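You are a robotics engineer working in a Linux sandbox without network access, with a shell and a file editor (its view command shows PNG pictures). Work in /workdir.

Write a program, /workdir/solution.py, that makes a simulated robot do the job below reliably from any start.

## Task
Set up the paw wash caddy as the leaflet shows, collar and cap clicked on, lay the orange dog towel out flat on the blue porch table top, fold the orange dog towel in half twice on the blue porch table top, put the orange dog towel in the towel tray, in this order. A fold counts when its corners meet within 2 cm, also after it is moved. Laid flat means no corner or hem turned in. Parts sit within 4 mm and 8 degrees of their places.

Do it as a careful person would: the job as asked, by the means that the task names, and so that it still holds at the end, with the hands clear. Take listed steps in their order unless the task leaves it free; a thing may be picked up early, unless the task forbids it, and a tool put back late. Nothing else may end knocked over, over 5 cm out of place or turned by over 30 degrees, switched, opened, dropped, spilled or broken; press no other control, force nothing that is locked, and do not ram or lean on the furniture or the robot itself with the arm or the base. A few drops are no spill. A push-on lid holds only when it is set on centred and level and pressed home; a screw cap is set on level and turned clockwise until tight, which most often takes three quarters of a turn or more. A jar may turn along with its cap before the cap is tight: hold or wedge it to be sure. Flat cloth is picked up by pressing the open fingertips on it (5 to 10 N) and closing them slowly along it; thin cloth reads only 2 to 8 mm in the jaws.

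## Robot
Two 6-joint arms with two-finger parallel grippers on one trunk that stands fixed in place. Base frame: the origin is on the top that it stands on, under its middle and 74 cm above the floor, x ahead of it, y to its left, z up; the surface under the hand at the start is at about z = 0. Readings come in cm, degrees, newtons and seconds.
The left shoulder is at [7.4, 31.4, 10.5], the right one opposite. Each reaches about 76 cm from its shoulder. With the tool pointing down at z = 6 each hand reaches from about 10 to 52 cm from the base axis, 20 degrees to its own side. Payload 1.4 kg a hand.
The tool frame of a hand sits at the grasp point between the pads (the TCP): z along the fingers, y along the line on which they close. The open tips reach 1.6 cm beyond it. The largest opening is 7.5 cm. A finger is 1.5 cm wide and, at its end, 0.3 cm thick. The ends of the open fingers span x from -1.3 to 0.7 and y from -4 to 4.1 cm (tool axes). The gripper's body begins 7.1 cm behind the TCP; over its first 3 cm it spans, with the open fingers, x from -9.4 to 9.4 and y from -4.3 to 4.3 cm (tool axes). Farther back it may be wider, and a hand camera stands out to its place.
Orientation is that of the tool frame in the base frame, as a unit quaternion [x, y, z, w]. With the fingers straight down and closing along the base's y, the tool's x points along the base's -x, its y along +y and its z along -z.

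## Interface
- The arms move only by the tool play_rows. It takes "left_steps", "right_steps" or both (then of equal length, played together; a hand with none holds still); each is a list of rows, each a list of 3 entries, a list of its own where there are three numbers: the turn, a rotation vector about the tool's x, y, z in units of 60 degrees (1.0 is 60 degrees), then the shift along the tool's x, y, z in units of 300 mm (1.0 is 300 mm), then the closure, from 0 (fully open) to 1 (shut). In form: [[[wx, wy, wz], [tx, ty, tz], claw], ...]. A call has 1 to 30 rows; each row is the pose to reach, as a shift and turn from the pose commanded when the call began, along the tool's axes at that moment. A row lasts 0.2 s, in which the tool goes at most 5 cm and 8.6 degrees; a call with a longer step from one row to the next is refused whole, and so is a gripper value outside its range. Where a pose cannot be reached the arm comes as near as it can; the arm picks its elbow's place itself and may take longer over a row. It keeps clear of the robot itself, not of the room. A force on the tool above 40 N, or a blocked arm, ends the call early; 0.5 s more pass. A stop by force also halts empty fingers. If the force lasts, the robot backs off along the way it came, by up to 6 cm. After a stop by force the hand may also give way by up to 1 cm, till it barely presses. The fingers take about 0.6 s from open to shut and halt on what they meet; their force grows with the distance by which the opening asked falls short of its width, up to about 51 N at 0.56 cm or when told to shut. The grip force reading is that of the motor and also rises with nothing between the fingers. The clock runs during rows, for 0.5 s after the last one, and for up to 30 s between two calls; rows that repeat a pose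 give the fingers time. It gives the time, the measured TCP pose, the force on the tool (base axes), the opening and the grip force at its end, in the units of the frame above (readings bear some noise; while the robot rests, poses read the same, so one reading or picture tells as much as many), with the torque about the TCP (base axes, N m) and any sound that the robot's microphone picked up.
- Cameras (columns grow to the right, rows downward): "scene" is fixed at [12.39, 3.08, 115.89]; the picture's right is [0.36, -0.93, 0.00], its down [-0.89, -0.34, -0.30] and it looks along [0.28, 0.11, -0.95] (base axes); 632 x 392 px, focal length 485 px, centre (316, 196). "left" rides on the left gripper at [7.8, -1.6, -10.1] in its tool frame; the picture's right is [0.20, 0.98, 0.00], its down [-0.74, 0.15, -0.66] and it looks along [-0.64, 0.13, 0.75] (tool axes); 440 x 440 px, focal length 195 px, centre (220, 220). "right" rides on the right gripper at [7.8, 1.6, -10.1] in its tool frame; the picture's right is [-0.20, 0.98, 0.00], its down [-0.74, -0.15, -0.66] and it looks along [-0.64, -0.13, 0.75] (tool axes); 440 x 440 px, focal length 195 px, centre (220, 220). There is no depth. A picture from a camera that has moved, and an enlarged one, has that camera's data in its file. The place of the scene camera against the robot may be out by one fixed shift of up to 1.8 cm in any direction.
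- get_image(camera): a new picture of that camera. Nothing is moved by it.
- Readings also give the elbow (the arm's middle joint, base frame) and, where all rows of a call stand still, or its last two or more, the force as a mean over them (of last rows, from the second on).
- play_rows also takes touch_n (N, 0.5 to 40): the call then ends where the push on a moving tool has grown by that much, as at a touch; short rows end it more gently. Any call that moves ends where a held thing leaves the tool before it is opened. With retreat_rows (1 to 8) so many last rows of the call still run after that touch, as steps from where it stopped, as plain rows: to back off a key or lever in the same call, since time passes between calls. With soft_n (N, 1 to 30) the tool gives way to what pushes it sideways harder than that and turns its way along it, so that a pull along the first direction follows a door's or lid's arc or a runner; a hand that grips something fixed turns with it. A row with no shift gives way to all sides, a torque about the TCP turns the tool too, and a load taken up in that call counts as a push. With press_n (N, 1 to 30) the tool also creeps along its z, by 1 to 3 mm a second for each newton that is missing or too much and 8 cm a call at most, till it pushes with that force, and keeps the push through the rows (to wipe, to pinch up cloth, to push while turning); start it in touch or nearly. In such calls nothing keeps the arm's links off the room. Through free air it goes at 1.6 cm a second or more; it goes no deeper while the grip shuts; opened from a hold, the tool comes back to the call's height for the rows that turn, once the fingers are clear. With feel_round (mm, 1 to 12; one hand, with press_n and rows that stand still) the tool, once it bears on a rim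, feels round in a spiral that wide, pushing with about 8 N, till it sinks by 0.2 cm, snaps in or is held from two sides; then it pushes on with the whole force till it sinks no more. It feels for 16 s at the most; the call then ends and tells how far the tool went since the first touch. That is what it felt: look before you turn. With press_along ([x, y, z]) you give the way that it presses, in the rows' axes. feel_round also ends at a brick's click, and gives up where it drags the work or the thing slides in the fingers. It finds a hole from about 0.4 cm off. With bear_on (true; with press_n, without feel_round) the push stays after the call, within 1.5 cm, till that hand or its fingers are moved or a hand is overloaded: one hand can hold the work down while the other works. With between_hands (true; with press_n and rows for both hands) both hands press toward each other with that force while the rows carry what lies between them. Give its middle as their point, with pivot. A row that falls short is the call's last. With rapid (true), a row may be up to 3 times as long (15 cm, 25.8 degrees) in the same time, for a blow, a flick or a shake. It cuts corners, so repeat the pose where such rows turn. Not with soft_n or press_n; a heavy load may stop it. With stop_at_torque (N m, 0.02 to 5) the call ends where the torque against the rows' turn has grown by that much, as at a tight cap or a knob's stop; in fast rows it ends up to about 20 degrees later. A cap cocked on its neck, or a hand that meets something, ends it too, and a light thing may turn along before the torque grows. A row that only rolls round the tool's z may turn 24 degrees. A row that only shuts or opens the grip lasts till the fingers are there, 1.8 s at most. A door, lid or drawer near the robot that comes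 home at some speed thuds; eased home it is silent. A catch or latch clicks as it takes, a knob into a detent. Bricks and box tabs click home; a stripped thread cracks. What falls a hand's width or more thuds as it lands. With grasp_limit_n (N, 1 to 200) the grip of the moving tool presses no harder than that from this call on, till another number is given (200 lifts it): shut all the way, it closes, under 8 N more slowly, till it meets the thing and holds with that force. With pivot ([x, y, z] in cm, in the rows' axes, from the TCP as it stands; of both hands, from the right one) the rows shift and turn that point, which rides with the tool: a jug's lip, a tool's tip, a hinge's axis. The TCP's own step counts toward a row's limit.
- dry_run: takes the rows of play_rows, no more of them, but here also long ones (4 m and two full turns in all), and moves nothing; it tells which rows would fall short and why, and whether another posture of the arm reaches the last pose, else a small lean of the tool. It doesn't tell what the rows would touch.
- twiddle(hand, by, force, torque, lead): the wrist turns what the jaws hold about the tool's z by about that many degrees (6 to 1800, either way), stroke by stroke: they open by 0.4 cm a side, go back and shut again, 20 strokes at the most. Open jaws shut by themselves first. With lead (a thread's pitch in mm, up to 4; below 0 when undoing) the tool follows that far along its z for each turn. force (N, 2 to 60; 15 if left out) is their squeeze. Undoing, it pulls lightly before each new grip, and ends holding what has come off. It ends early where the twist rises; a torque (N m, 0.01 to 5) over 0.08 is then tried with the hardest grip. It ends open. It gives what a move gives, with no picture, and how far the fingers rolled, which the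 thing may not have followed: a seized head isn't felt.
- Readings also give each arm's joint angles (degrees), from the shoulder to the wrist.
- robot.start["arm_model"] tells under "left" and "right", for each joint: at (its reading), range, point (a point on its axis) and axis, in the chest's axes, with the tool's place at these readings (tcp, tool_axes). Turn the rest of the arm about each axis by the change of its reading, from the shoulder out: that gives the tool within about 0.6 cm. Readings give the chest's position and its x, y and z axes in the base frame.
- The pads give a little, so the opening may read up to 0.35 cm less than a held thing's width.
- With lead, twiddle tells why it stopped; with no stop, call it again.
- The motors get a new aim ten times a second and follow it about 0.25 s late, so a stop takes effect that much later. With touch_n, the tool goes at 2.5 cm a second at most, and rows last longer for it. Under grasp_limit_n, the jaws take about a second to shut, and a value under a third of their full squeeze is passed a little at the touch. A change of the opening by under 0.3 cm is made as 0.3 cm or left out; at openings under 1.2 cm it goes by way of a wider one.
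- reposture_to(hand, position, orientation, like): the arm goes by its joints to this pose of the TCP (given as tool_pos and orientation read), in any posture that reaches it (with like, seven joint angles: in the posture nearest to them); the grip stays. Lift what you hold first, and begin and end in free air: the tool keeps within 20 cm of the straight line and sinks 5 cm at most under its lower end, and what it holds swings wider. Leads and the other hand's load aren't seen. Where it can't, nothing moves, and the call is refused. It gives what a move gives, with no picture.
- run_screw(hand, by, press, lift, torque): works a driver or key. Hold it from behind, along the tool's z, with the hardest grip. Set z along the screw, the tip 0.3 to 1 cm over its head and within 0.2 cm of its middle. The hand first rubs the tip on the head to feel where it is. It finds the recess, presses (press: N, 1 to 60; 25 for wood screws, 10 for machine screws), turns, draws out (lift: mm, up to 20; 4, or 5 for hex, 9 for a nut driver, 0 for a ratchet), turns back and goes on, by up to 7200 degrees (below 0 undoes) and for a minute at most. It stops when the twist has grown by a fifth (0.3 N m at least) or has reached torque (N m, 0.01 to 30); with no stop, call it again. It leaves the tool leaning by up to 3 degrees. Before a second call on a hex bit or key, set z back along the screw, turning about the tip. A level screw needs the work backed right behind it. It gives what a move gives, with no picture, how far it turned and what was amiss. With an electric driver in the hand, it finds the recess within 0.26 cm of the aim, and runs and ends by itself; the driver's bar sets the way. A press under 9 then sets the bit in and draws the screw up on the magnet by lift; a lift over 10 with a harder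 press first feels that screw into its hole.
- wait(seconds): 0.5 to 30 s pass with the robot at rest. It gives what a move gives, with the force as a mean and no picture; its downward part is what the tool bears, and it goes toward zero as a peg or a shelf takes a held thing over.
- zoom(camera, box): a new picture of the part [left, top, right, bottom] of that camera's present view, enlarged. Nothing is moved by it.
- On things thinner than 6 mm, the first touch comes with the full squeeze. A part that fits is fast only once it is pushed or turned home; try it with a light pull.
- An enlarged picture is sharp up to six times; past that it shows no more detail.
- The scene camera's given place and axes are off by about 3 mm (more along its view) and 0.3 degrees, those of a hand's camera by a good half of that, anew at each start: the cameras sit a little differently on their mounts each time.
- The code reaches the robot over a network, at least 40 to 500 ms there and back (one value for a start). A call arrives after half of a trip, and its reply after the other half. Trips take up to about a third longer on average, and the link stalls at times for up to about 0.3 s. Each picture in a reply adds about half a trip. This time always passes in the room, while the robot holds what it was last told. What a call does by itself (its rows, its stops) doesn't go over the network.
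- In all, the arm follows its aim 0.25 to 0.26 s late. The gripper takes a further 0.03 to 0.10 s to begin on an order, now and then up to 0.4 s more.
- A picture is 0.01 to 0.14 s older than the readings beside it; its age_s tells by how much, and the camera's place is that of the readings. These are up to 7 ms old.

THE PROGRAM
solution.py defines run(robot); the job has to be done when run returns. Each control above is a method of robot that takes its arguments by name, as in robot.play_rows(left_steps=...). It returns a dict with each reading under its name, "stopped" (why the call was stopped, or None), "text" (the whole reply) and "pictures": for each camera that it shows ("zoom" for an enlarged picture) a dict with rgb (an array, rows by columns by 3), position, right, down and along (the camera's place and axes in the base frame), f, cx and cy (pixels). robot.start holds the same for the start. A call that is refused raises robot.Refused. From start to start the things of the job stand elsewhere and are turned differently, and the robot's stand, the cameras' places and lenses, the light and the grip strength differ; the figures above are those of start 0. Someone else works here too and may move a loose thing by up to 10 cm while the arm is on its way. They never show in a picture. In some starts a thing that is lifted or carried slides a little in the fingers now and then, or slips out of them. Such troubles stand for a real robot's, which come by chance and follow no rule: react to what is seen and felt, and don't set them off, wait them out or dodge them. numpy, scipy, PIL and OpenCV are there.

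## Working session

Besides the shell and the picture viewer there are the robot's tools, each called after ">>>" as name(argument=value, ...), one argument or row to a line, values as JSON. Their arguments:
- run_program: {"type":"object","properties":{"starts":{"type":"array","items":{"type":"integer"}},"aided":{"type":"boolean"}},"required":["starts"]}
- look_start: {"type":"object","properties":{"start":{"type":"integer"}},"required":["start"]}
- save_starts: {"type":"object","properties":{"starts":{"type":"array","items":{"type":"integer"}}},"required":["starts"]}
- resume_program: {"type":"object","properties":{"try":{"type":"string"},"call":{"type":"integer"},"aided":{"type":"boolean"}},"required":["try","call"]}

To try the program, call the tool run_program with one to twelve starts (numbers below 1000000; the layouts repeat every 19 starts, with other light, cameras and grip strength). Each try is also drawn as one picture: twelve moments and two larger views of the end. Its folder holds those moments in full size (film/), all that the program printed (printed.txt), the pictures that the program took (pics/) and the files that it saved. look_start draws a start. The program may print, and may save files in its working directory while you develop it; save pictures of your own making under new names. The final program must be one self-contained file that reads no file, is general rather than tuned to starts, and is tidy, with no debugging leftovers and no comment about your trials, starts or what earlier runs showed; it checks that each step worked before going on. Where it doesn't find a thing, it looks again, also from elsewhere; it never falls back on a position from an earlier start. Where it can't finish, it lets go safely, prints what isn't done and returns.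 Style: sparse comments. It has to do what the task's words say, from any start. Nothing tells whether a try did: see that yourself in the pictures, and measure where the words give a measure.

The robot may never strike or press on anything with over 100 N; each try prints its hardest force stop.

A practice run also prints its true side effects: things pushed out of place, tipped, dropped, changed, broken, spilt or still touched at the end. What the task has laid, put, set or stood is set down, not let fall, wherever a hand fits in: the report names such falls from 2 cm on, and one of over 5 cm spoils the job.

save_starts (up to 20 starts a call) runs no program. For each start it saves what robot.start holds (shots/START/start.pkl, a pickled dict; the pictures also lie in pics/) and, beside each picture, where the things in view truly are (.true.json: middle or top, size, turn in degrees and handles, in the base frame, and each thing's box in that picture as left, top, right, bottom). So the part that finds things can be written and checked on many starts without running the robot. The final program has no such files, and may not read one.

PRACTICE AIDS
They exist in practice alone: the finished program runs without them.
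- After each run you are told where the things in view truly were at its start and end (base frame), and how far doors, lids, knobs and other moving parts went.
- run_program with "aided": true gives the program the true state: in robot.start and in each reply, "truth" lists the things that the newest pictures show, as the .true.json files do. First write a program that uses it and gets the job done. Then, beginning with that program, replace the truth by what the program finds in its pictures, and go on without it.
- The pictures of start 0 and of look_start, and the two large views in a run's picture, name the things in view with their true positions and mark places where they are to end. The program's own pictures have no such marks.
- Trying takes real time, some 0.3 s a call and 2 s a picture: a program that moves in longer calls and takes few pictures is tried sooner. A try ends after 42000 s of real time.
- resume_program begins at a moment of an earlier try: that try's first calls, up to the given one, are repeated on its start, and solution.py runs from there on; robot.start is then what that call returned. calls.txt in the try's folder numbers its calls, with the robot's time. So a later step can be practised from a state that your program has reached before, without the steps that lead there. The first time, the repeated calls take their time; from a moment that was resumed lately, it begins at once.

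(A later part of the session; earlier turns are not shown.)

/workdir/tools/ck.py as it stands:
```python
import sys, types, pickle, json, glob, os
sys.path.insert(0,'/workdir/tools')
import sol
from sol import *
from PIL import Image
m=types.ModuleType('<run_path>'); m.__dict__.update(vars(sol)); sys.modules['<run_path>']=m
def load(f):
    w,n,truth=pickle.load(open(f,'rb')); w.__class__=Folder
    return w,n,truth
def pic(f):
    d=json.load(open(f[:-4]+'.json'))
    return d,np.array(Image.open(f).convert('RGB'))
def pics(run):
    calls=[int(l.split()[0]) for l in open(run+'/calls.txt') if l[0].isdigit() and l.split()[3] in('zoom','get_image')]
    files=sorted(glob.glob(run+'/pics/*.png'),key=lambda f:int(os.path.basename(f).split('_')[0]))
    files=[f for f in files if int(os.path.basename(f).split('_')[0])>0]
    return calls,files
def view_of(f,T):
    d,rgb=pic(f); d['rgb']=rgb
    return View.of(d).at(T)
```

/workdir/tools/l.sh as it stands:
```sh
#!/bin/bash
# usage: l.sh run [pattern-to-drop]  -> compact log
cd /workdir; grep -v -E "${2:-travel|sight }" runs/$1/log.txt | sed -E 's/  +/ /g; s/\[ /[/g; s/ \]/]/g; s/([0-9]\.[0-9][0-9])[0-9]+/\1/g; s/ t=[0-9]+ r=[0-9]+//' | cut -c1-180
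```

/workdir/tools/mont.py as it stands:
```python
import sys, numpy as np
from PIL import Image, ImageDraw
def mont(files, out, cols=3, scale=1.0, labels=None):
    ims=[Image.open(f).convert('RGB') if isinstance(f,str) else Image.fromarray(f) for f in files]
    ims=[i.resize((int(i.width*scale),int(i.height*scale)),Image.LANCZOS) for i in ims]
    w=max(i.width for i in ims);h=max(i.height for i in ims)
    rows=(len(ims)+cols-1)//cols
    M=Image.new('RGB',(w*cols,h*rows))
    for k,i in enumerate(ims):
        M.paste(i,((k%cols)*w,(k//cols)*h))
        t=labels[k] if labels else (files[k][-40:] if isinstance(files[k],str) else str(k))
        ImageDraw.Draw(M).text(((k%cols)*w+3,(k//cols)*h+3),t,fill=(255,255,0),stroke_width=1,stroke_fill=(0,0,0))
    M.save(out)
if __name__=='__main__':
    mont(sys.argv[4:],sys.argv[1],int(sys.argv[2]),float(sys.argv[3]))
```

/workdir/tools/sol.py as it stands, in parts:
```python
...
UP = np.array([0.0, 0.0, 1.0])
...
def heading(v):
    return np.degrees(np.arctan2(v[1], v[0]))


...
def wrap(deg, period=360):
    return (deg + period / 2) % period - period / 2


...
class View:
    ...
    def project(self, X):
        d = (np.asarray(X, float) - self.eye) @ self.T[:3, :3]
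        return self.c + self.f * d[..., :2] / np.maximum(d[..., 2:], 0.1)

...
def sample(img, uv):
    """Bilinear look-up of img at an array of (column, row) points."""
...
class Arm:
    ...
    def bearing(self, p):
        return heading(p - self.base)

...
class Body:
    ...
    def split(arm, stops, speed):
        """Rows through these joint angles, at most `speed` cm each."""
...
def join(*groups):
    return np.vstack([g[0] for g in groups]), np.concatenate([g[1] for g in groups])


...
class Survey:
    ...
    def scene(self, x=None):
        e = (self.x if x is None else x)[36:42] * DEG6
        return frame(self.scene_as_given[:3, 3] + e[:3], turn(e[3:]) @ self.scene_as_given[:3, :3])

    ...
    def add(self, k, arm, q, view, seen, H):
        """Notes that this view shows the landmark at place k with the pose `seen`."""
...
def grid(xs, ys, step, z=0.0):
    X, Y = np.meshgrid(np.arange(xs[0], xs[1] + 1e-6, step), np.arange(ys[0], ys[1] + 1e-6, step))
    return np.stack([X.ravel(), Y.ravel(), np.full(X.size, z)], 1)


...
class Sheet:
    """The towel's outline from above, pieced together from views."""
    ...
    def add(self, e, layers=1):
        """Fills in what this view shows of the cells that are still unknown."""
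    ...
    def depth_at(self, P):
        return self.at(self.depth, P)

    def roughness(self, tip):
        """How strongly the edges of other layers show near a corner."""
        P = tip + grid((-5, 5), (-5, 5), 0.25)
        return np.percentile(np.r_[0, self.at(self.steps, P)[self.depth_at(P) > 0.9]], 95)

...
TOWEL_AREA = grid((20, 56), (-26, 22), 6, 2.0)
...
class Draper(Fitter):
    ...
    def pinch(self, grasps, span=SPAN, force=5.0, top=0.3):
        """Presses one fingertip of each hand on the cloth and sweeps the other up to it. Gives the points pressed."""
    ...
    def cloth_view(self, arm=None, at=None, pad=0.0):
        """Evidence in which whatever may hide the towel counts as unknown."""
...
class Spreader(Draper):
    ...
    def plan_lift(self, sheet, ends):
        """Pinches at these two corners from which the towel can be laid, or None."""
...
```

```bash
cd /workdir && cat > /tmp/t4.py <<'E'
import sys; sys.path.insert(0,'/workdir/tools')
from ck import *
sol.dbg=lambda *a:None
R=np.load('/tmp/pinch.npy'); out=[]; ims=[]
for k in range(0,len(R),2):
    s_,n=int(R[k,0]),int(R[k,1]); run=f'/workdir/runs/043_start{s_}'
    c,f=pics(run)
    try: w,n,tr=load(run+f'/ck_spread_{n}.pkl')
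    except Exception: continue
    if n not in c or 'zoom' not in f[c.index(n)]: continue
    v=view_of(f[c.index(n)],w.survey.scene()); w.look=lambda *a,**k: v
    s=Sheet((10,66),(-56,56)).add(w.cloth_view(None,TOWEL_AREA,3),1)
    plan=w.plan_lift(s,[np.r_[R[k+a,3:5],0] for a in (0,1)])
    if not plan: continue
    for a,arm in enumerate(w.arms):
        p,Rm,way=plan[0][arm]
        out.append([*R[k+a],np.degrees(np.arcsin(-Rm[2,0])),wrap(heading(-Rm[:,0])-arm.bearing(p)),np.linalg.norm(p-arm.base),float(s.depth_at(p)),float(s.depth_at(p+4*way)),s.roughness(p+2*way),wrap(heading(way)-arm.bearing(p))])
        if R[k+a,-1]<0.1:
            X=p+2*way+grid((-9,9),(-9,9),0.15).reshape(121,121,3)
            im=np.ascontiguousarray(sample(v.rgb,v.project(X+0.4*UP))[...,::-1])
            for q,col in((p,(0,255,0)),(p+4*way,(255,255,255))):
                ij=np.unravel_index(np.linalg.norm(X-q,axis=2).argmin(),X.shape[:2]); cv2.circle(im,(int(ij[1]),int(ij[0])),3,col,-1)
            im=np.ascontiguousarray(im.transpose(1,0,2)[::-1,::-1]); cv2.putText(im,'%d.%d p%d'%(s_,a,out[-1][13]),(2,12),0,.45,(0,0,0),1); ims.append(im)
np.save('/tmp/pinch2.npy',out)
while len(ims)%10: ims.append(0*ims[0])
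cv2.imwrite('/workdir/v/a.png',np.vstack([np.hstack(ims[k:k+10]) for k in range(0,len(ims),10)]))
O=np.array(out); miss=O[:,12]<0.2
for name,col,bins in(('pitch',13,[-20,-10,-3,3,12,20,28,40]),('yaw',14,[-120,-80,-40,0,40,80,120]),('r',15,[10,20,25,30,35,40,45,50,60]),('depth out',17,[0,1.0,1.2,1.5,2,9]),('rough',18,[0,.15,.3,.6,3]),('way',19,[-180,-135,-90,-45,0,45,90,135,180]),('z',7,[-1,.15,.3,.45,.6,.8,1.2,5]),('F',8,[0,5,7,9,11,30])):
    b=np.digitize(O[:,col],bins); print(name,[(bins[i-1],int(miss[b==i].sum()),int((b==i).sum())) for i in range(1,len(bins))])
E
python3 /tmp/t4.py | cut -c1-330
```

```text
pitch [(-20, 0, 0), (-10, 0, 0), (-3, 46, 270), (3, 7, 105), (12, 2, 48), (20, 1, 8), (28, 1, 7)]
yaw [(-120, 1, 18), (-80, 10, 65), (-40, 20, 161), (0, 20, 147), (40, 3, 35), (80, 3, 12)]
r [(10, 0, 1), (20, 13, 55), (25, 8, 71), (30, 11, 52), (35, 14, 71), (40, 2, 38), (45, 9, 135), (50, 0, 14)]
depth out [(0, 37, 282), (1.0, 20, 153), (1.2, 0, 0), (1.5, 0, 0), (2, 0, 3)]
rough [(0, 20, 179), (0.15, 9, 62), (0.3, 14, 66), (0.6, 14, 131)]
way [(-180, 10, 63), (-135, 21, 133), (-90, 7, 24), (-45, 0, 0), (0, 0, 3), (45, 2, 46), (90, 13, 130), (135, 4, 39)]
z [(-1, 8, 22), (0.15, 17, 57), (0.3, 19, 116), (0.45, 6, 98), (0.6, 4, 70), (0.8, 3, 63), (1.2, 0, 12)]
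F [(0, 0, 7), (5, 7, 45), (7, 20, 126), (9, 23, 135), (11, 7, 125)]
```

View /workdir/v/a.png

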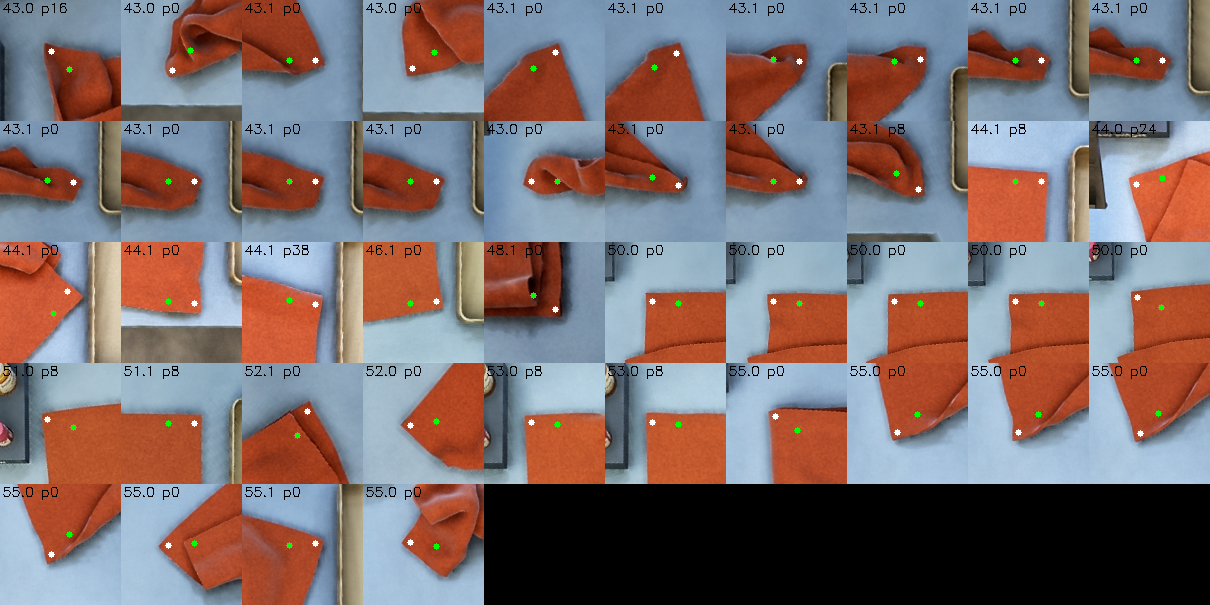

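```bash
cd /workdir && python3 - <<'E'
import numpy as np
np.set_printoptions(suppress=True,precision=2,linewidth=200)
O=np.load('/tmp/pinch2.npy'); miss=O[:,12]<0.2
print('start call arm tipx tipy | pressed dx dy z F | shut dx dy z | open pitch yaw')
for s,a in((50,0),(43,1)):
    m=(O[:,0]==s)&(O[:,2]==a); print(O[m][:20,[1,3,4,5,6,7,8,9,10,11,12,13,14]])
E
for s in 43 44 46 48 50 51 52 53 55; do echo -n "$s: "; tools/l.sh 043_start$s | grep -A2 "TOWEL flat" | grep corner | head -4 | sed -E 's/.*corner (\w)\w+ \[[^]]*\] (\[[^]]*\]|None).*/\1\2/' | tr '\n' ' '; echo; done
```

```text
start call arm tipx tipy | pressed dx dy z F | shut dx dy z | open pitch yaw
[[322.    52.45   8.35   0.21  -0.29   1.25  11.1    0.92  -0.06   1.03   0.57  16.    -9.07]
 [341.    47.2   14.95   0.01   0.07   0.25   8.1    0.29   0.43   0.24   0.42  -0.    -2.32]
 [356.    54.25  18.85  -0.24   0.07   0.33   8.3   -0.13   0.29   0.38   0.38  16.    16.7 ]
 [436.    42.25  15.7   -0.15   0.04   0.99  10.2    0.31   0.78   1.07   0.65  -0.     1.01]
 [452.    45.25  13.15  -0.14   0.03   0.5    7.1    0.44   0.81   0.46   0.27  -0.    -4.82]
 [471.    29.2   20.65  -0.25   0.22   0.43  10.1   -0.29   0.57   0.44   0.49  -0.    23.73]
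 [486.    41.5   17.35  -0.07   0.08   0.27   7.2   -0.16   0.89   0.25   0.    -0.    22.91]
 [502.    41.65  17.35  -0.06   0.08   0.25   8.1   -0.17   0.97   0.22   0.    -0.    22.4 ]
 [518.    24.25  18.4   -0.26   0.33   0.43  11.7   -0.37   0.77   0.42   0.57  -0.    39.28]
 [533.    41.65  18.4   -0.04   0.14   0.24   7.3   -0.14   0.7    0.25   0.    -0.    20.82]
 [549.    41.95  18.55  -0.13   0.15   0.28   7.2   -0.18   0.78   0.25   0.    -0.    21.27]
 [565.    24.7   19.6   -0.27   0.26   0.4   12.3   -0.38   0.7    0.42   0.65  -0.    36.29]
 [580.    41.5   19.6   -0.16   0.17   0.24   7.5    0.08   0.75   0.24   0.    -0.     1.84]
 [596.    41.5   19.9   -0.08   0.19   0.27   6.6   -0.23   0.89   0.21   0.38  -0.    21.13]
 [682.    28.    15.55  -0.08   0.16   0.93  13.4   -0.45   0.56   0.93   0.65  -0.    72.64]
 [698.    50.65  15.25  -0.19   0.18   0.63   7.7    0.68   0.64   0.52   0.49  -0.   -36.89]
 [753.    27.4   19.6   -0.24   0.28   0.23   7.9   -0.44   0.64   0.27   0.38  -0.    37.38]
 [771.    52.45  21.4    0.    -0.01   0.26   6.3    1.29   0.35   0.25   0.27   8.   -52.07]]
[[334.    29.35 -12.95  -0.24  -0.12   0.21   6.7   -0.67  -0.83   0.14   0.65  -0.   -83.1 ]
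 [352.    20.35 -16.25  -0.23  -0.15   0.43  11.6   -0.34  -0.92   0.39   0.61  -0.   -50.33]
 [369.    39.1   -6.8   -0.07   0.11   0.01   8.1    0.38  -1.28   0.01   0.42  -0.   -18.79]
 [385.    25.45 -18.2   -0.15  -0.26   0.05   7.2   -0.33  -0.84   0.08   0.34  -0.   -56.11]
 [419.    20.65 -21.35  -0.2   -0.17   0.11   7.3   -0.23  -0.83   0.08   0.42  -0.   -40.55]
 [453.    24.4  -20.3   -0.14  -0.24   0.11   7.3   -0.22  -0.67   0.03   0.46  -0.   -43.73]
 [533.    24.7   -8.6   -0.08   0.     0.31   8.7   -0.55  -1.46   0.29   0.27  -0.   -69.73]
 [551.    49.     0.25  -0.64  -0.09   0.66   5.7    0.51  -0.4    0.62   0.38  16.    24.24]
 [567.    20.8  -15.5   -0.31  -0.23   0.08   7.1   -1.31  -1.31  -0.01   0.42  -0.   -89.63]
 [583.    20.2  -15.95  -0.25  -0.29   0.08   7.    -1.21  -1.35   0.01   0.46  -0.   -88.14]
 [646.    45.7   -8.9    0.03   0.21  -0.     5.7    1.07  -0.79   0.01   0.38  -0.    11.8 ]
 [662.    46.75  -9.5   -0.2    0.08   0.08   5.9    0.87  -0.89   0.07   0.42  -0.    14.24]
 [679.    26.35 -14.3   -0.14  -0.18   0.08   7.8   -0.81  -0.99  -0.01   0.15  -0.   -76.93]
 [698.    30.1  -19.1   -0.05  -0.05   0.06   6.    -0.18  -1.44  -0.01   0.    -0.   -32.44]
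 [714.    54.25  -6.8   -0.27   0.     0.07   8.     1.03  -0.47   0.02   0.34  16.    29.94]
 [730.    41.5  -12.35   0.02   0.04  -0.01   7.7    0.74  -0.83   0.02   0.04  -0.     1.67]
 [746.    41.5  -12.35  -0.08  -0.02   0.02   5.7    0.87  -1.22   0.03   0.11  -0.     2.11]
 [765.    20.5  -15.95  -0.26  -0.33   0.31   8.8   -0.42  -0.79   0.26   0.8   -0.   -77.24]
 [781.    40.15 -14.    -0.06  -0.04  -0.     6.4    0.76  -1.15  -0.01   0.    -0.     0.  ]
 [797.    41.35 -14.    -0.1    0.17   0.01   4.9    0.31  -0.85  -0.03   0.38  -0.    -6.66]]
43: l[0.08 -0.18] r[-0.06 -0.16] 
44: l[-0.59 0.3] r[-0.61 -0.55] l[-0.47 0.14] r[-0.57 -0.11] 
46: l[-0.4 0.36] r[-0.43 -0.23] l[-0.34 0.13] r[-0.2 -0.] 
48: l[-0.44 0.33] r[-0.37 -0.46] l[-0.44 0.27] r[-0.28 -0.65] 
50: l[-0.4 0.11] r[-0.62 -0.4] l[-0.28 0.17] r[-0.28 0.02] 
51: l[-0.64 0.21] r[-0.54 -0.9] l[-0.72 0.25] r[-0.71 -0.78] 
52: l[-0.12 -0.15] r[-0.39 0.61] l[-0.26 0.07] r[-0.63 0.3] 
53: l[-0.63 0.47] r[-0.54 -0.31] l[-0.61 0.4] r[-0.59 -0.51] 
55: l[-0.32 0.09] r[-0.87 -0.24] l[-0.32 0.09] r[-0.73 0.03] 
```

```bash
cd /workdir && cat > tools/folds.py <<'E'
import re,glob,sys,numpy as np
np.set_printoptions(suppress=True,precision=1,linewidth=220)
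num=lambda s:[float(x) for x in re.findall(r'-?\d+\.?\d*(?:e-?\d+)?',s)]
def fm(a): return '('+','.join('%.1f'%x for x in a)+')'
for f in sorted(glob.glob('/workdir/runs/%s_start*/log.txt'%sys.argv[1])):
    L=[l.split('] ',1) for l in open(f) if l.startswith('[')]
    st=None
    for h,l in L:
        n=h[1:].split()[0]
        if l.startswith('TOWEL '):
            name=l.split()[1]; c=np.array(num(l)[:12]).reshape(4,3)
            if name=='half':
                # order: top left, bottom left, bottom right, top right
                left=np.argsort(-c[:,1]); l2,r2=left[:2],left[2:]
                A,B=sorted(l2,key=lambda i:-c[i,2]); D,C=sorted(r2,key=lambda i:-c[i,2])
                st=dict(i=[A,B,C,D],s=f"{f.split('/')[-2][9:]}/{n} F1 L{fm(c[A,:2]-c[B,:2])} R{fm(c[D,:2]-c[C,:2])} z{fm(c[[A,D],2])}")
            elif st and name in('quarter','tray'):
                q=c[st['i']]; m=np.linalg.norm(q[:,None,:2]-q[:,:2],axis=2).max()
                if name=='quarter': print(st['s'],'| Q A%s B%s D%s'%tuple(fm(q[k,:2]-q[2,:2]) for k in(0,1,3)),'max %.1f'%m,end=' ')
                else:
                    d=q[:,:2]-q[2,:2]; d=np.c_[-d[:,1],d[:,0]]
                    print('     tray A%s B%s D%s'%tuple(fm(d[k]) for k in(0,1,3)),'max %.1f'%m)
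                st['q']=name=='quarter'
        elif st and l.startswith('grip') and len(num(l))==1 and 'q' not in st: st['s']+=' g%.2f'%num(l)[0]
        elif st and l.startswith('b far'): st['s']+=' b'+fm(num(l))
        elif st and l.startswith('folded?') and st.get('q'): k=num(l); print('sil',fm(k[8:12]),'led',k[-1]); st['q']=False
        elif st and l.startswith('pile'): print('     pile',num(l)[3])
E
python3 tools/folds.py 043
```

```text
43/501 F1 L(2.6,-1.0) R(1.7,-0.2) z(1.1,0.4) g0.27 b(4.8,9.9,8.2) | Q A(1.8,1.7) B(5.6,19.6) D(1.7,-0.3) max 20.4 44/658 F1 L(-0.8,-1.0) R(0.0,-0.4) z(1.3,1.4) g0.48 b(5.0,6.0,6.2) | Q A(-2.0,-0.4) B(-2.3,0.7) D(-0.2,-0.3) max 2.4 sil (-0.7,-0.1,0.2,0.1) led 2.2
44/789 F1 L(0.2,-1.7) R(-0.6,-1.1) z(2.0,1.5) g0.38 b(5.3,6.4,5.2) | Q A(-2.4,-0.7) B(-2.3,-0.6) D(-0.7,-1.0) max 2.5 sil (-0.7,0.2,0.3,0.1) led 1.7
44/1220 F1 L(0.2,-1.2) R(-0.4,-0.6) z(1.5,0.8) g0.53 b(5.1,8.7,8.4) | Q A(-1.0,1.8) B(-1.3,3.6) D(-0.3,-0.7) max 4.4 sil (1.4,0.2,1.3,-0.5) led 4.8
     pile 1.37
     tray A(-1.5,1.2) B(-1.3,3.3) D(-1.3,-1.8) max 5.1
46/381 F1 L(0.0,-1.3) R(0.2,-0.1) z(1.9,1.4) g0.46 b(4.9,8.8,8.8) | Q A(-0.4,2.1) B(-0.8,3.6) D(0.5,0.1) max 3.7 sil (0.7,-0.0,0.8,-0.3) led 3.3
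46/510 F1 L(-2.4,0.8) R(0.2,-0.8) z(0.3,1.2) g0.48 b(5.2,9.1,8.1) | Q A(-1.1,2.0) B(1.4,0.8) D(0.1,-0.8) max 3.0 sil (-0.3,0.5,0.5,1.4) led 3.0
46/645 F1 L(0.5,-1.0) R(-0.1,-0.5) z(1.5,1.4) g0.42 b(4.9,8.8,8.8) | Q A(-0.5,0.1) B(-1.1,1.5) D(0.0,-0.5) max 2.3 sil (-0.5,0.3,0.3,-0.5) led 2.4
     pile 1.82
     tray A(-1.6,-0.4) B(-2.0,1.5) D(-0.4,-0.2) max 2.5
48/594 F1 L(0.7,-1.4) R(-0.5,-0.8) z(1.0,0.9) g0.31 b(5.4,9.1,6.8) | Q A(0.3,2.4) B(-0.7,4.0) D(-0.4,-0.7) max 4.7 sil (0.1,-0.2,0.4,-0.3) led 5.1
48/754 F1 L(1.7,-1.4) R(-0.1,-1.2) z(1.4,1.4) g0.22 b(5.0,7.7,7.1) | Q A(-1.1,15.1) B(-2.1,1.0) D(0.0,-1.1) max 16.2 sil (0.1,1.0,0.1,-0.9) led 6.5
50/404 F1 L(0.0,-1.1) R(-0.2,-0.4) z(1.6,1.3) g0.38 b(5.2,10.0,7.8) | Q A(0.8,2.0) B(0.0,3.3) D(0.0,-0.2) max 3.5 sil (-0.1,0.4,0.3,1.0) led 2.9
50/644 F1 L(0.5,-0.9) R(-0.3,-0.8) z(1.3,1.0) g0.49 b(5.0,8.4,7.9) | Q A(-1.0,-0.8) B(-1.6,0.4) D(-0.1,-0.9) max 2.0 sil (-0.3,0.2,0.4,0.3) led 2.0
50/817 F1 L(0.4,-1.4) R(-0.3,-0.5) z(1.8,1.2) g0.42 b(5.3,10.7,10.7) | Q A(0.8,1.3) B(0.4,2.9) D(-0.2,-0.6) max 3.6 sil (0.1,0.7,0.5,0.8) led 3.2
     pile 1.52
     tray A(0.9,0.7) B(-0.4,1.7) D(-0.4,-1.4) max 3.1
51/681 F1 L(1.2,-0.7) R(-0.7,-0.6) z(0.8,0.7) g0.38 b(5.2,7.7,6.4) | Q A(0.0,0.2) B(-2.3,2.1) D(-0.4,-0.5) max 3.2 sil (-0.7,-0.0,-0.0,0.0) led 2.4
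51/866 F1 L(0.3,-1.5) R(-0.7,-1.0) z(3.0,1.3) g0.38 b(5.5,5.5,4.4) | Q A(-4.6,18.1) B(-2.2,1.0) D(-0.7,-1.0) max 19.5 sil (-0.5,0.2,0.1,-0.3) led 3.8
52/462 F1 L(-1.3,1.2) R(-0.2,-0.7) z(0.3,1.2) g0.40 b(5.2,8.7,8.7) | Q A(-1.0,2.4) B(1.1,1.3) D(-0.1,-0.6) max 3.1 sil (-0.2,0.2,0.3,1.3) led 2.9
52/661 F1 L(-0.3,-1.1) R(-0.1,0.0) z(1.3,1.2) g0.43 b(5.1,9.0,7.5) | Q A(0.2,1.5) B(-0.8,3.1) D(0.1,0.1) max 3.2 sil (-0.2,0.5,-0.1,0.1) led 2.2
52/899 F1 L(-0.9,-1.0) R(-0.1,-0.6) z(2.3,1.4) g0.47 b(5.1,8.0,7.4) | Q A(-0.7,-0.8) B(-0.6,0.2) D(0.0,-0.7) max 1.1 sil (-0.7,0.1,0.3,-0.3) led 2.0
     pile 1.66
     tray A(4.9,-3.3) B(6.3,-2.6) D(6.2,-2.9) max 6.8
53/741 F1 L(1.6,-1.4) R(0.2,-0.4) z(0.5,1.2) g0.35 b(5.1,8.3,6.6) | Q A(1.2,1.5) B(-0.9,2.3) D(0.4,-0.4) max 3.0 sil (0.1,0.5,-0.1,0.6) led 3.9
53/970 F1 L(-3.1,1.8) R(0.3,-1.1) z(0.3,1.1) g0.29 b(4.5,9.8,7.9) | Q A(6.4,16.6) B(2.2,1.4) D(0.5,-1.1) max 18.7 53/1123 F1 L(-1.8,1.4) R(0.2,-0.9) z(0.3,0.9) g0.48 b(5.1,7.3,7.3) | Q A(-2.5,-0.2) B(-0.7,-0.7) D(0.2,-0.9) max 2.8 sil (-0.9,-0.2,0.5,-0.3) led 4.5
     pile 1.5
     tray A(-2.6,-2.3) B(-0.6,-2.5) D(0.8,-2.0) max 3.5
55/432 F1 L(-2.0,1.7) R(-0.1,-1.3) z(0.4,1.6) g0.35 b(5.3,8.6,6.9) | Q A(-2.3,1.0) B(-1.3,-1.2) D(-0.1,-1.2) max 3.1 sil (-1.0,-0.0,1.1,-0.2) led 4.7
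55/768 F1 L(0.0,-1.2) R(-0.5,-1.2) z(1.4,1.0) g0.43 b(5.0,7.9,7.9) | Q A(-0.8,-1.4) B(-0.7,-0.4) D(-0.4,-1.2) max 1.6 sil (-0.6,0.0,0.6,-0.5) led 1.9
55/921 F1 L(-0.2,-1.4) R(-0.6,-0.8) z(2.3,1.6) g0.27 b(4.5,9.3,7.9) | Q A(-0.9,1.0) B(7.3,16.9) D(-0.5,-0.7) max 19.3 
```

```bash
cd /workdir && tools/l.sh 043_start50 | awk -F'[][]' '$2>=404 && $2<=436' | grep -v -E "A-B" | cut -c1-160; python3 tools/mont.py v/a.png 5 0.58 $(ls runs/043_start50/d04{0[4-9],[12]*,3[0-6]}*.jpg 2>/dev/null | grep -v sheet)
```

```text
[404] TOWEL half [[39.3, 19.0, 0.3], [39.3, 17.9, 1.6], [39.6, -22.3, 1.3], [39.8, -21.9, 0.5]] top 2.0
[404] folded? [[26.6, 19.3], [40.0, 19.1], [40.4, -21.8], [27.0, -22.7]] [0.56 -0.2 -0.53 -0.21] 1.00 ledge 0.5
[408] corner left [26.56 19.3] [0.12 -0.15] tip [33.3 18.21 13.81]
[410] corner left [40. 19.08] [0.61 0.16] tip [34.45 18.36 5.83]
[413] pressed [-0.38 0.18 1.37 11.6]
[414] shut [0.11 0.63 0.44 0.68 20.9]
[415] grip 0.38
[415] holds [2.52 5.18]
[416] TOWEL shut [[39.4, 18.2, 0.3], [40.3, 16.7, 2.1], [39.6, -22.3, 1.3], [39.7, -21.9, 0.5]] top 2.9
[417] corner left [26.68 19.15] [2.16 0.44] tip [36.68 16.67 0.98]
[417] b far 5.18 crease 9.97 after 7.80
[419] corner None [28.8 -4.85] [1.57 -1.49] tip None
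[420] corner None [44.02 -6.2] [-0.16 1.01] tip None
[420] TOWEL drag [[39.3, 35.9, 1.5], [40.2, 34.6, 3.9], [43.1, -5.6, 1.4], [43.1, -5.4, 0.5]] top 4.3
[422] corner left [30.36 -5.33] None tip [38.46 9.72 14.68]
[425] placed [-0.14 -0.19 -0.36]
[426] TOWEL down [[42.5, -1.6, 4.0], [43.9, -2.7, 2.8], [43.1, -5.8, 1.2], [43.1, -5.6, 0.4]] top 4.4
[432] towel [[43.2, -2.1, 3.1], [44.0, -3.4, 1.8], [43.2, -5.6, 1.0], [43.2, -5.4, 0.4]] open 0.27 top 3.4
[433] TOWEL quarter [[43.2, -2.1, 3.1], [44.0, -3.4, 1.8], [43.2, -5.6, 1.0], [43.2, -5.4, 0.4]] top 3.4
[433] folded? [[28.3, 14.4], [42.3, 15.8], [45.0, -5.1], [30.3, -6.1]] [-0.11 0.39 0.29 1.04] 1.04 ledge 2.9
[436] towel [[43.2, -2.1, 3.1], [44.0, -3.4, 1.8], [43.2, -5.6, 1.0], [43.2, -5.4, 0.4]] open 0.27 top 3.4
[436] flat? [[28.3, 14.4], [42.7, 15.8], [45.5, -5.3], [30.4, -6.5]] [-12.84 -12.12 -20.43 -20.1] 1.45 1.28 0.27
[436] pair 3.4 [42.25 15.7 0.] [30.4 -6.5 0.] 25.16 toward
```

View /workdir/v/a.png

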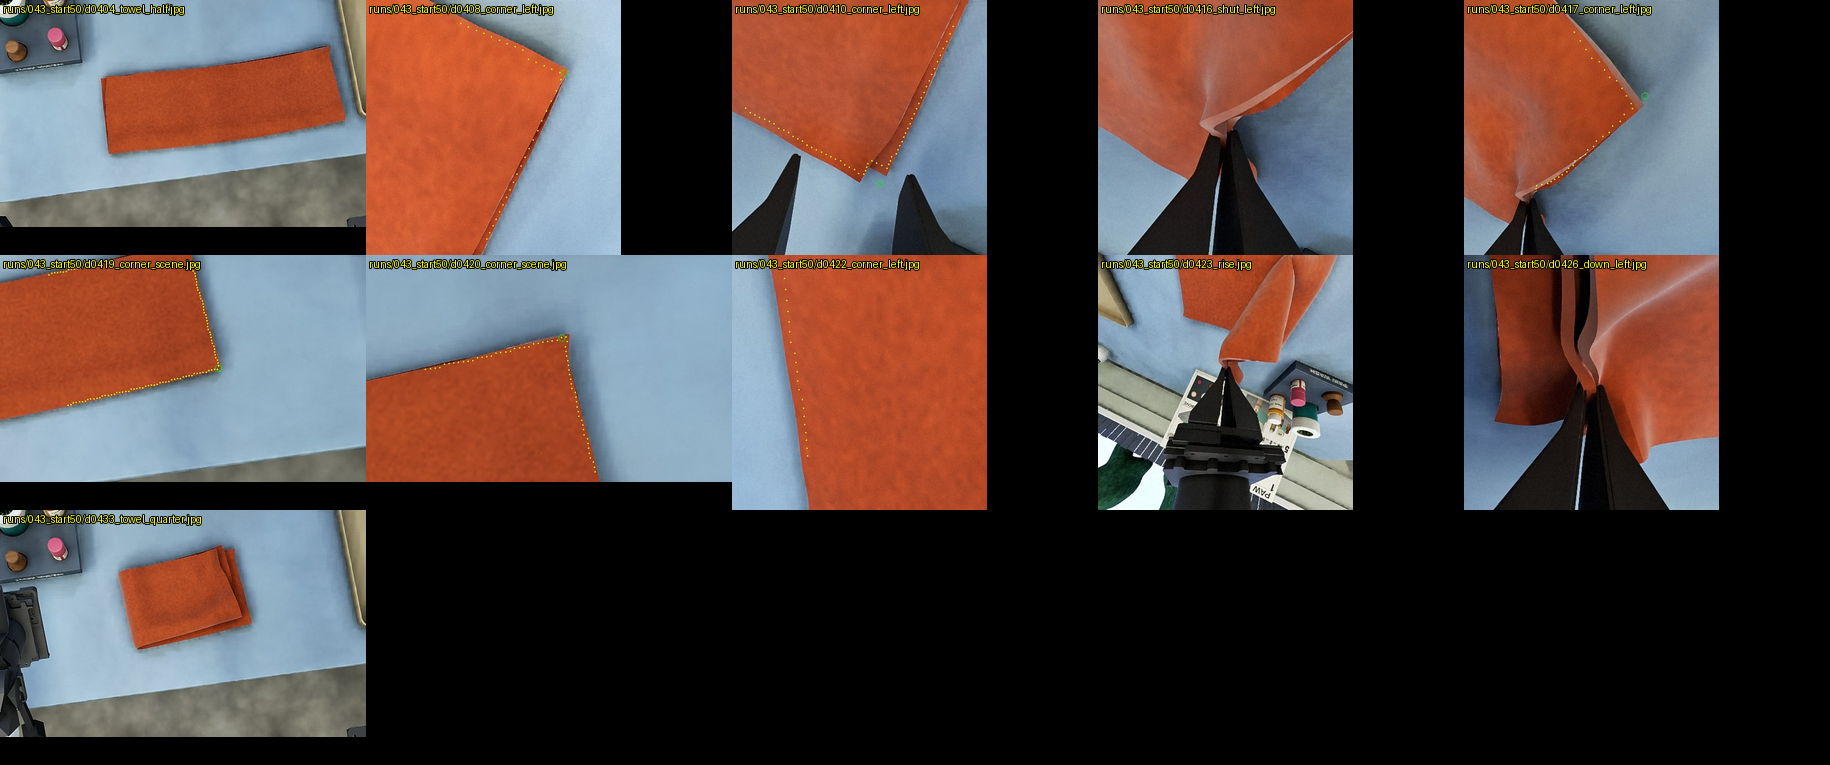

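```bash
cd /workdir && tools/l.sh 043_start55 | awk -F'[][]' '$2>=398 && $2<=432' | grep -v -E "A-B| towel " | cut -c1-160;  python3 tools/mont.py v/a.png 7 0.55 $(ls runs/043_start55/d0{39[89],4[012]*,43[0-2]}*.jpg 2>/dev/null | grep -v -E "sheet|right") $(ls runs/043_start46/d0{4[789]*,50*,510}*.jpg 2>/dev/null | grep -v -E "sheet|right|flat")
```

```text
[399] flat? [[25.8, 19.1], [53.1, 18.9], [53.5, -22.2], [26.6, -22.5]] [-0.4 -0.02 -0.27 0.22] 0.43 0.71 1.01
[400] TOWEL flat [[25.3, 18.9, 1.1], [52.5, 18.8, 0.4], [53.0, -21.8, 0.3], [26.0, -22.4, 0.3]] top 1.1
[404] corner left [25.81 19.15] [-0.32 0.09] tip [26.52 16.72 1.86]
[406] corner right [26.65 -22.46] [-0.87 -0.24] tip [27. -20.11 1.75]
[409] pressed [-0.13 -0.05 1.09 9.9] [-0.28 -0.1 1.31 13.4]
[410] shut [-0.25 -0.17 0.58 0.38 24.7] [-0.58 -0.24 0.37 0.22 53.3]
[411] grip 0.27 0.16
[411] holds [2.27 2.44] [2.12 2.31]
[413] TOWEL shut [[27.8, 18.6, 1.0], [52.2, 18.9, 0.4], [52.5, -22.1, 0.3], [27.2, -22.1, 1.4]] top 2.0
[415] corner left [38.43 19.56] [1.09 0.03] tip [22.49 17.06 13.11]
[416] corner right [39.07 -21.83] [1.41 0.25] tip [23.09 -19.96 13.14]
[418] corner left [39.52 19.6] [-0.79 0.08] tip [33.75 16.31 8.57]
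[419] corner right [40.48 -21.58] [0.3 -0.1] tip [35.52 -20.57 8.93]
[421] corner left [38.73 19.67] [-0.3 0.1] tip [36.23 16.35 3.79]
[422] corner right [40.78 -21.68] [-0.53 0.03] tip [39.19 -20.61 3.77]
[423] placed [0.03 0.18 -0.62] [0.1 -0.06 -0.33]
[425] TOWEL down [[36.2, 18.2, 2.0], [38.3, 19.5, 0.4], [41.3, -20.4, 0.3], [39.3, -22.0, 2.3]] top 3.8
[432] TOWEL half [[41.3, 17.7, 0.3], [39.3, 19.4, 0.4], [40.1, -21.2, 0.3], [40.0, -22.5, 1.6]] top 2.0
[432] folded? [[27.7, 19.5], [41.7, 19.4], [40.5, -22.7], [27.1, -22.2]] [0.31 0.31 0.73 -0.2] 1.01 ledge 0.5
```

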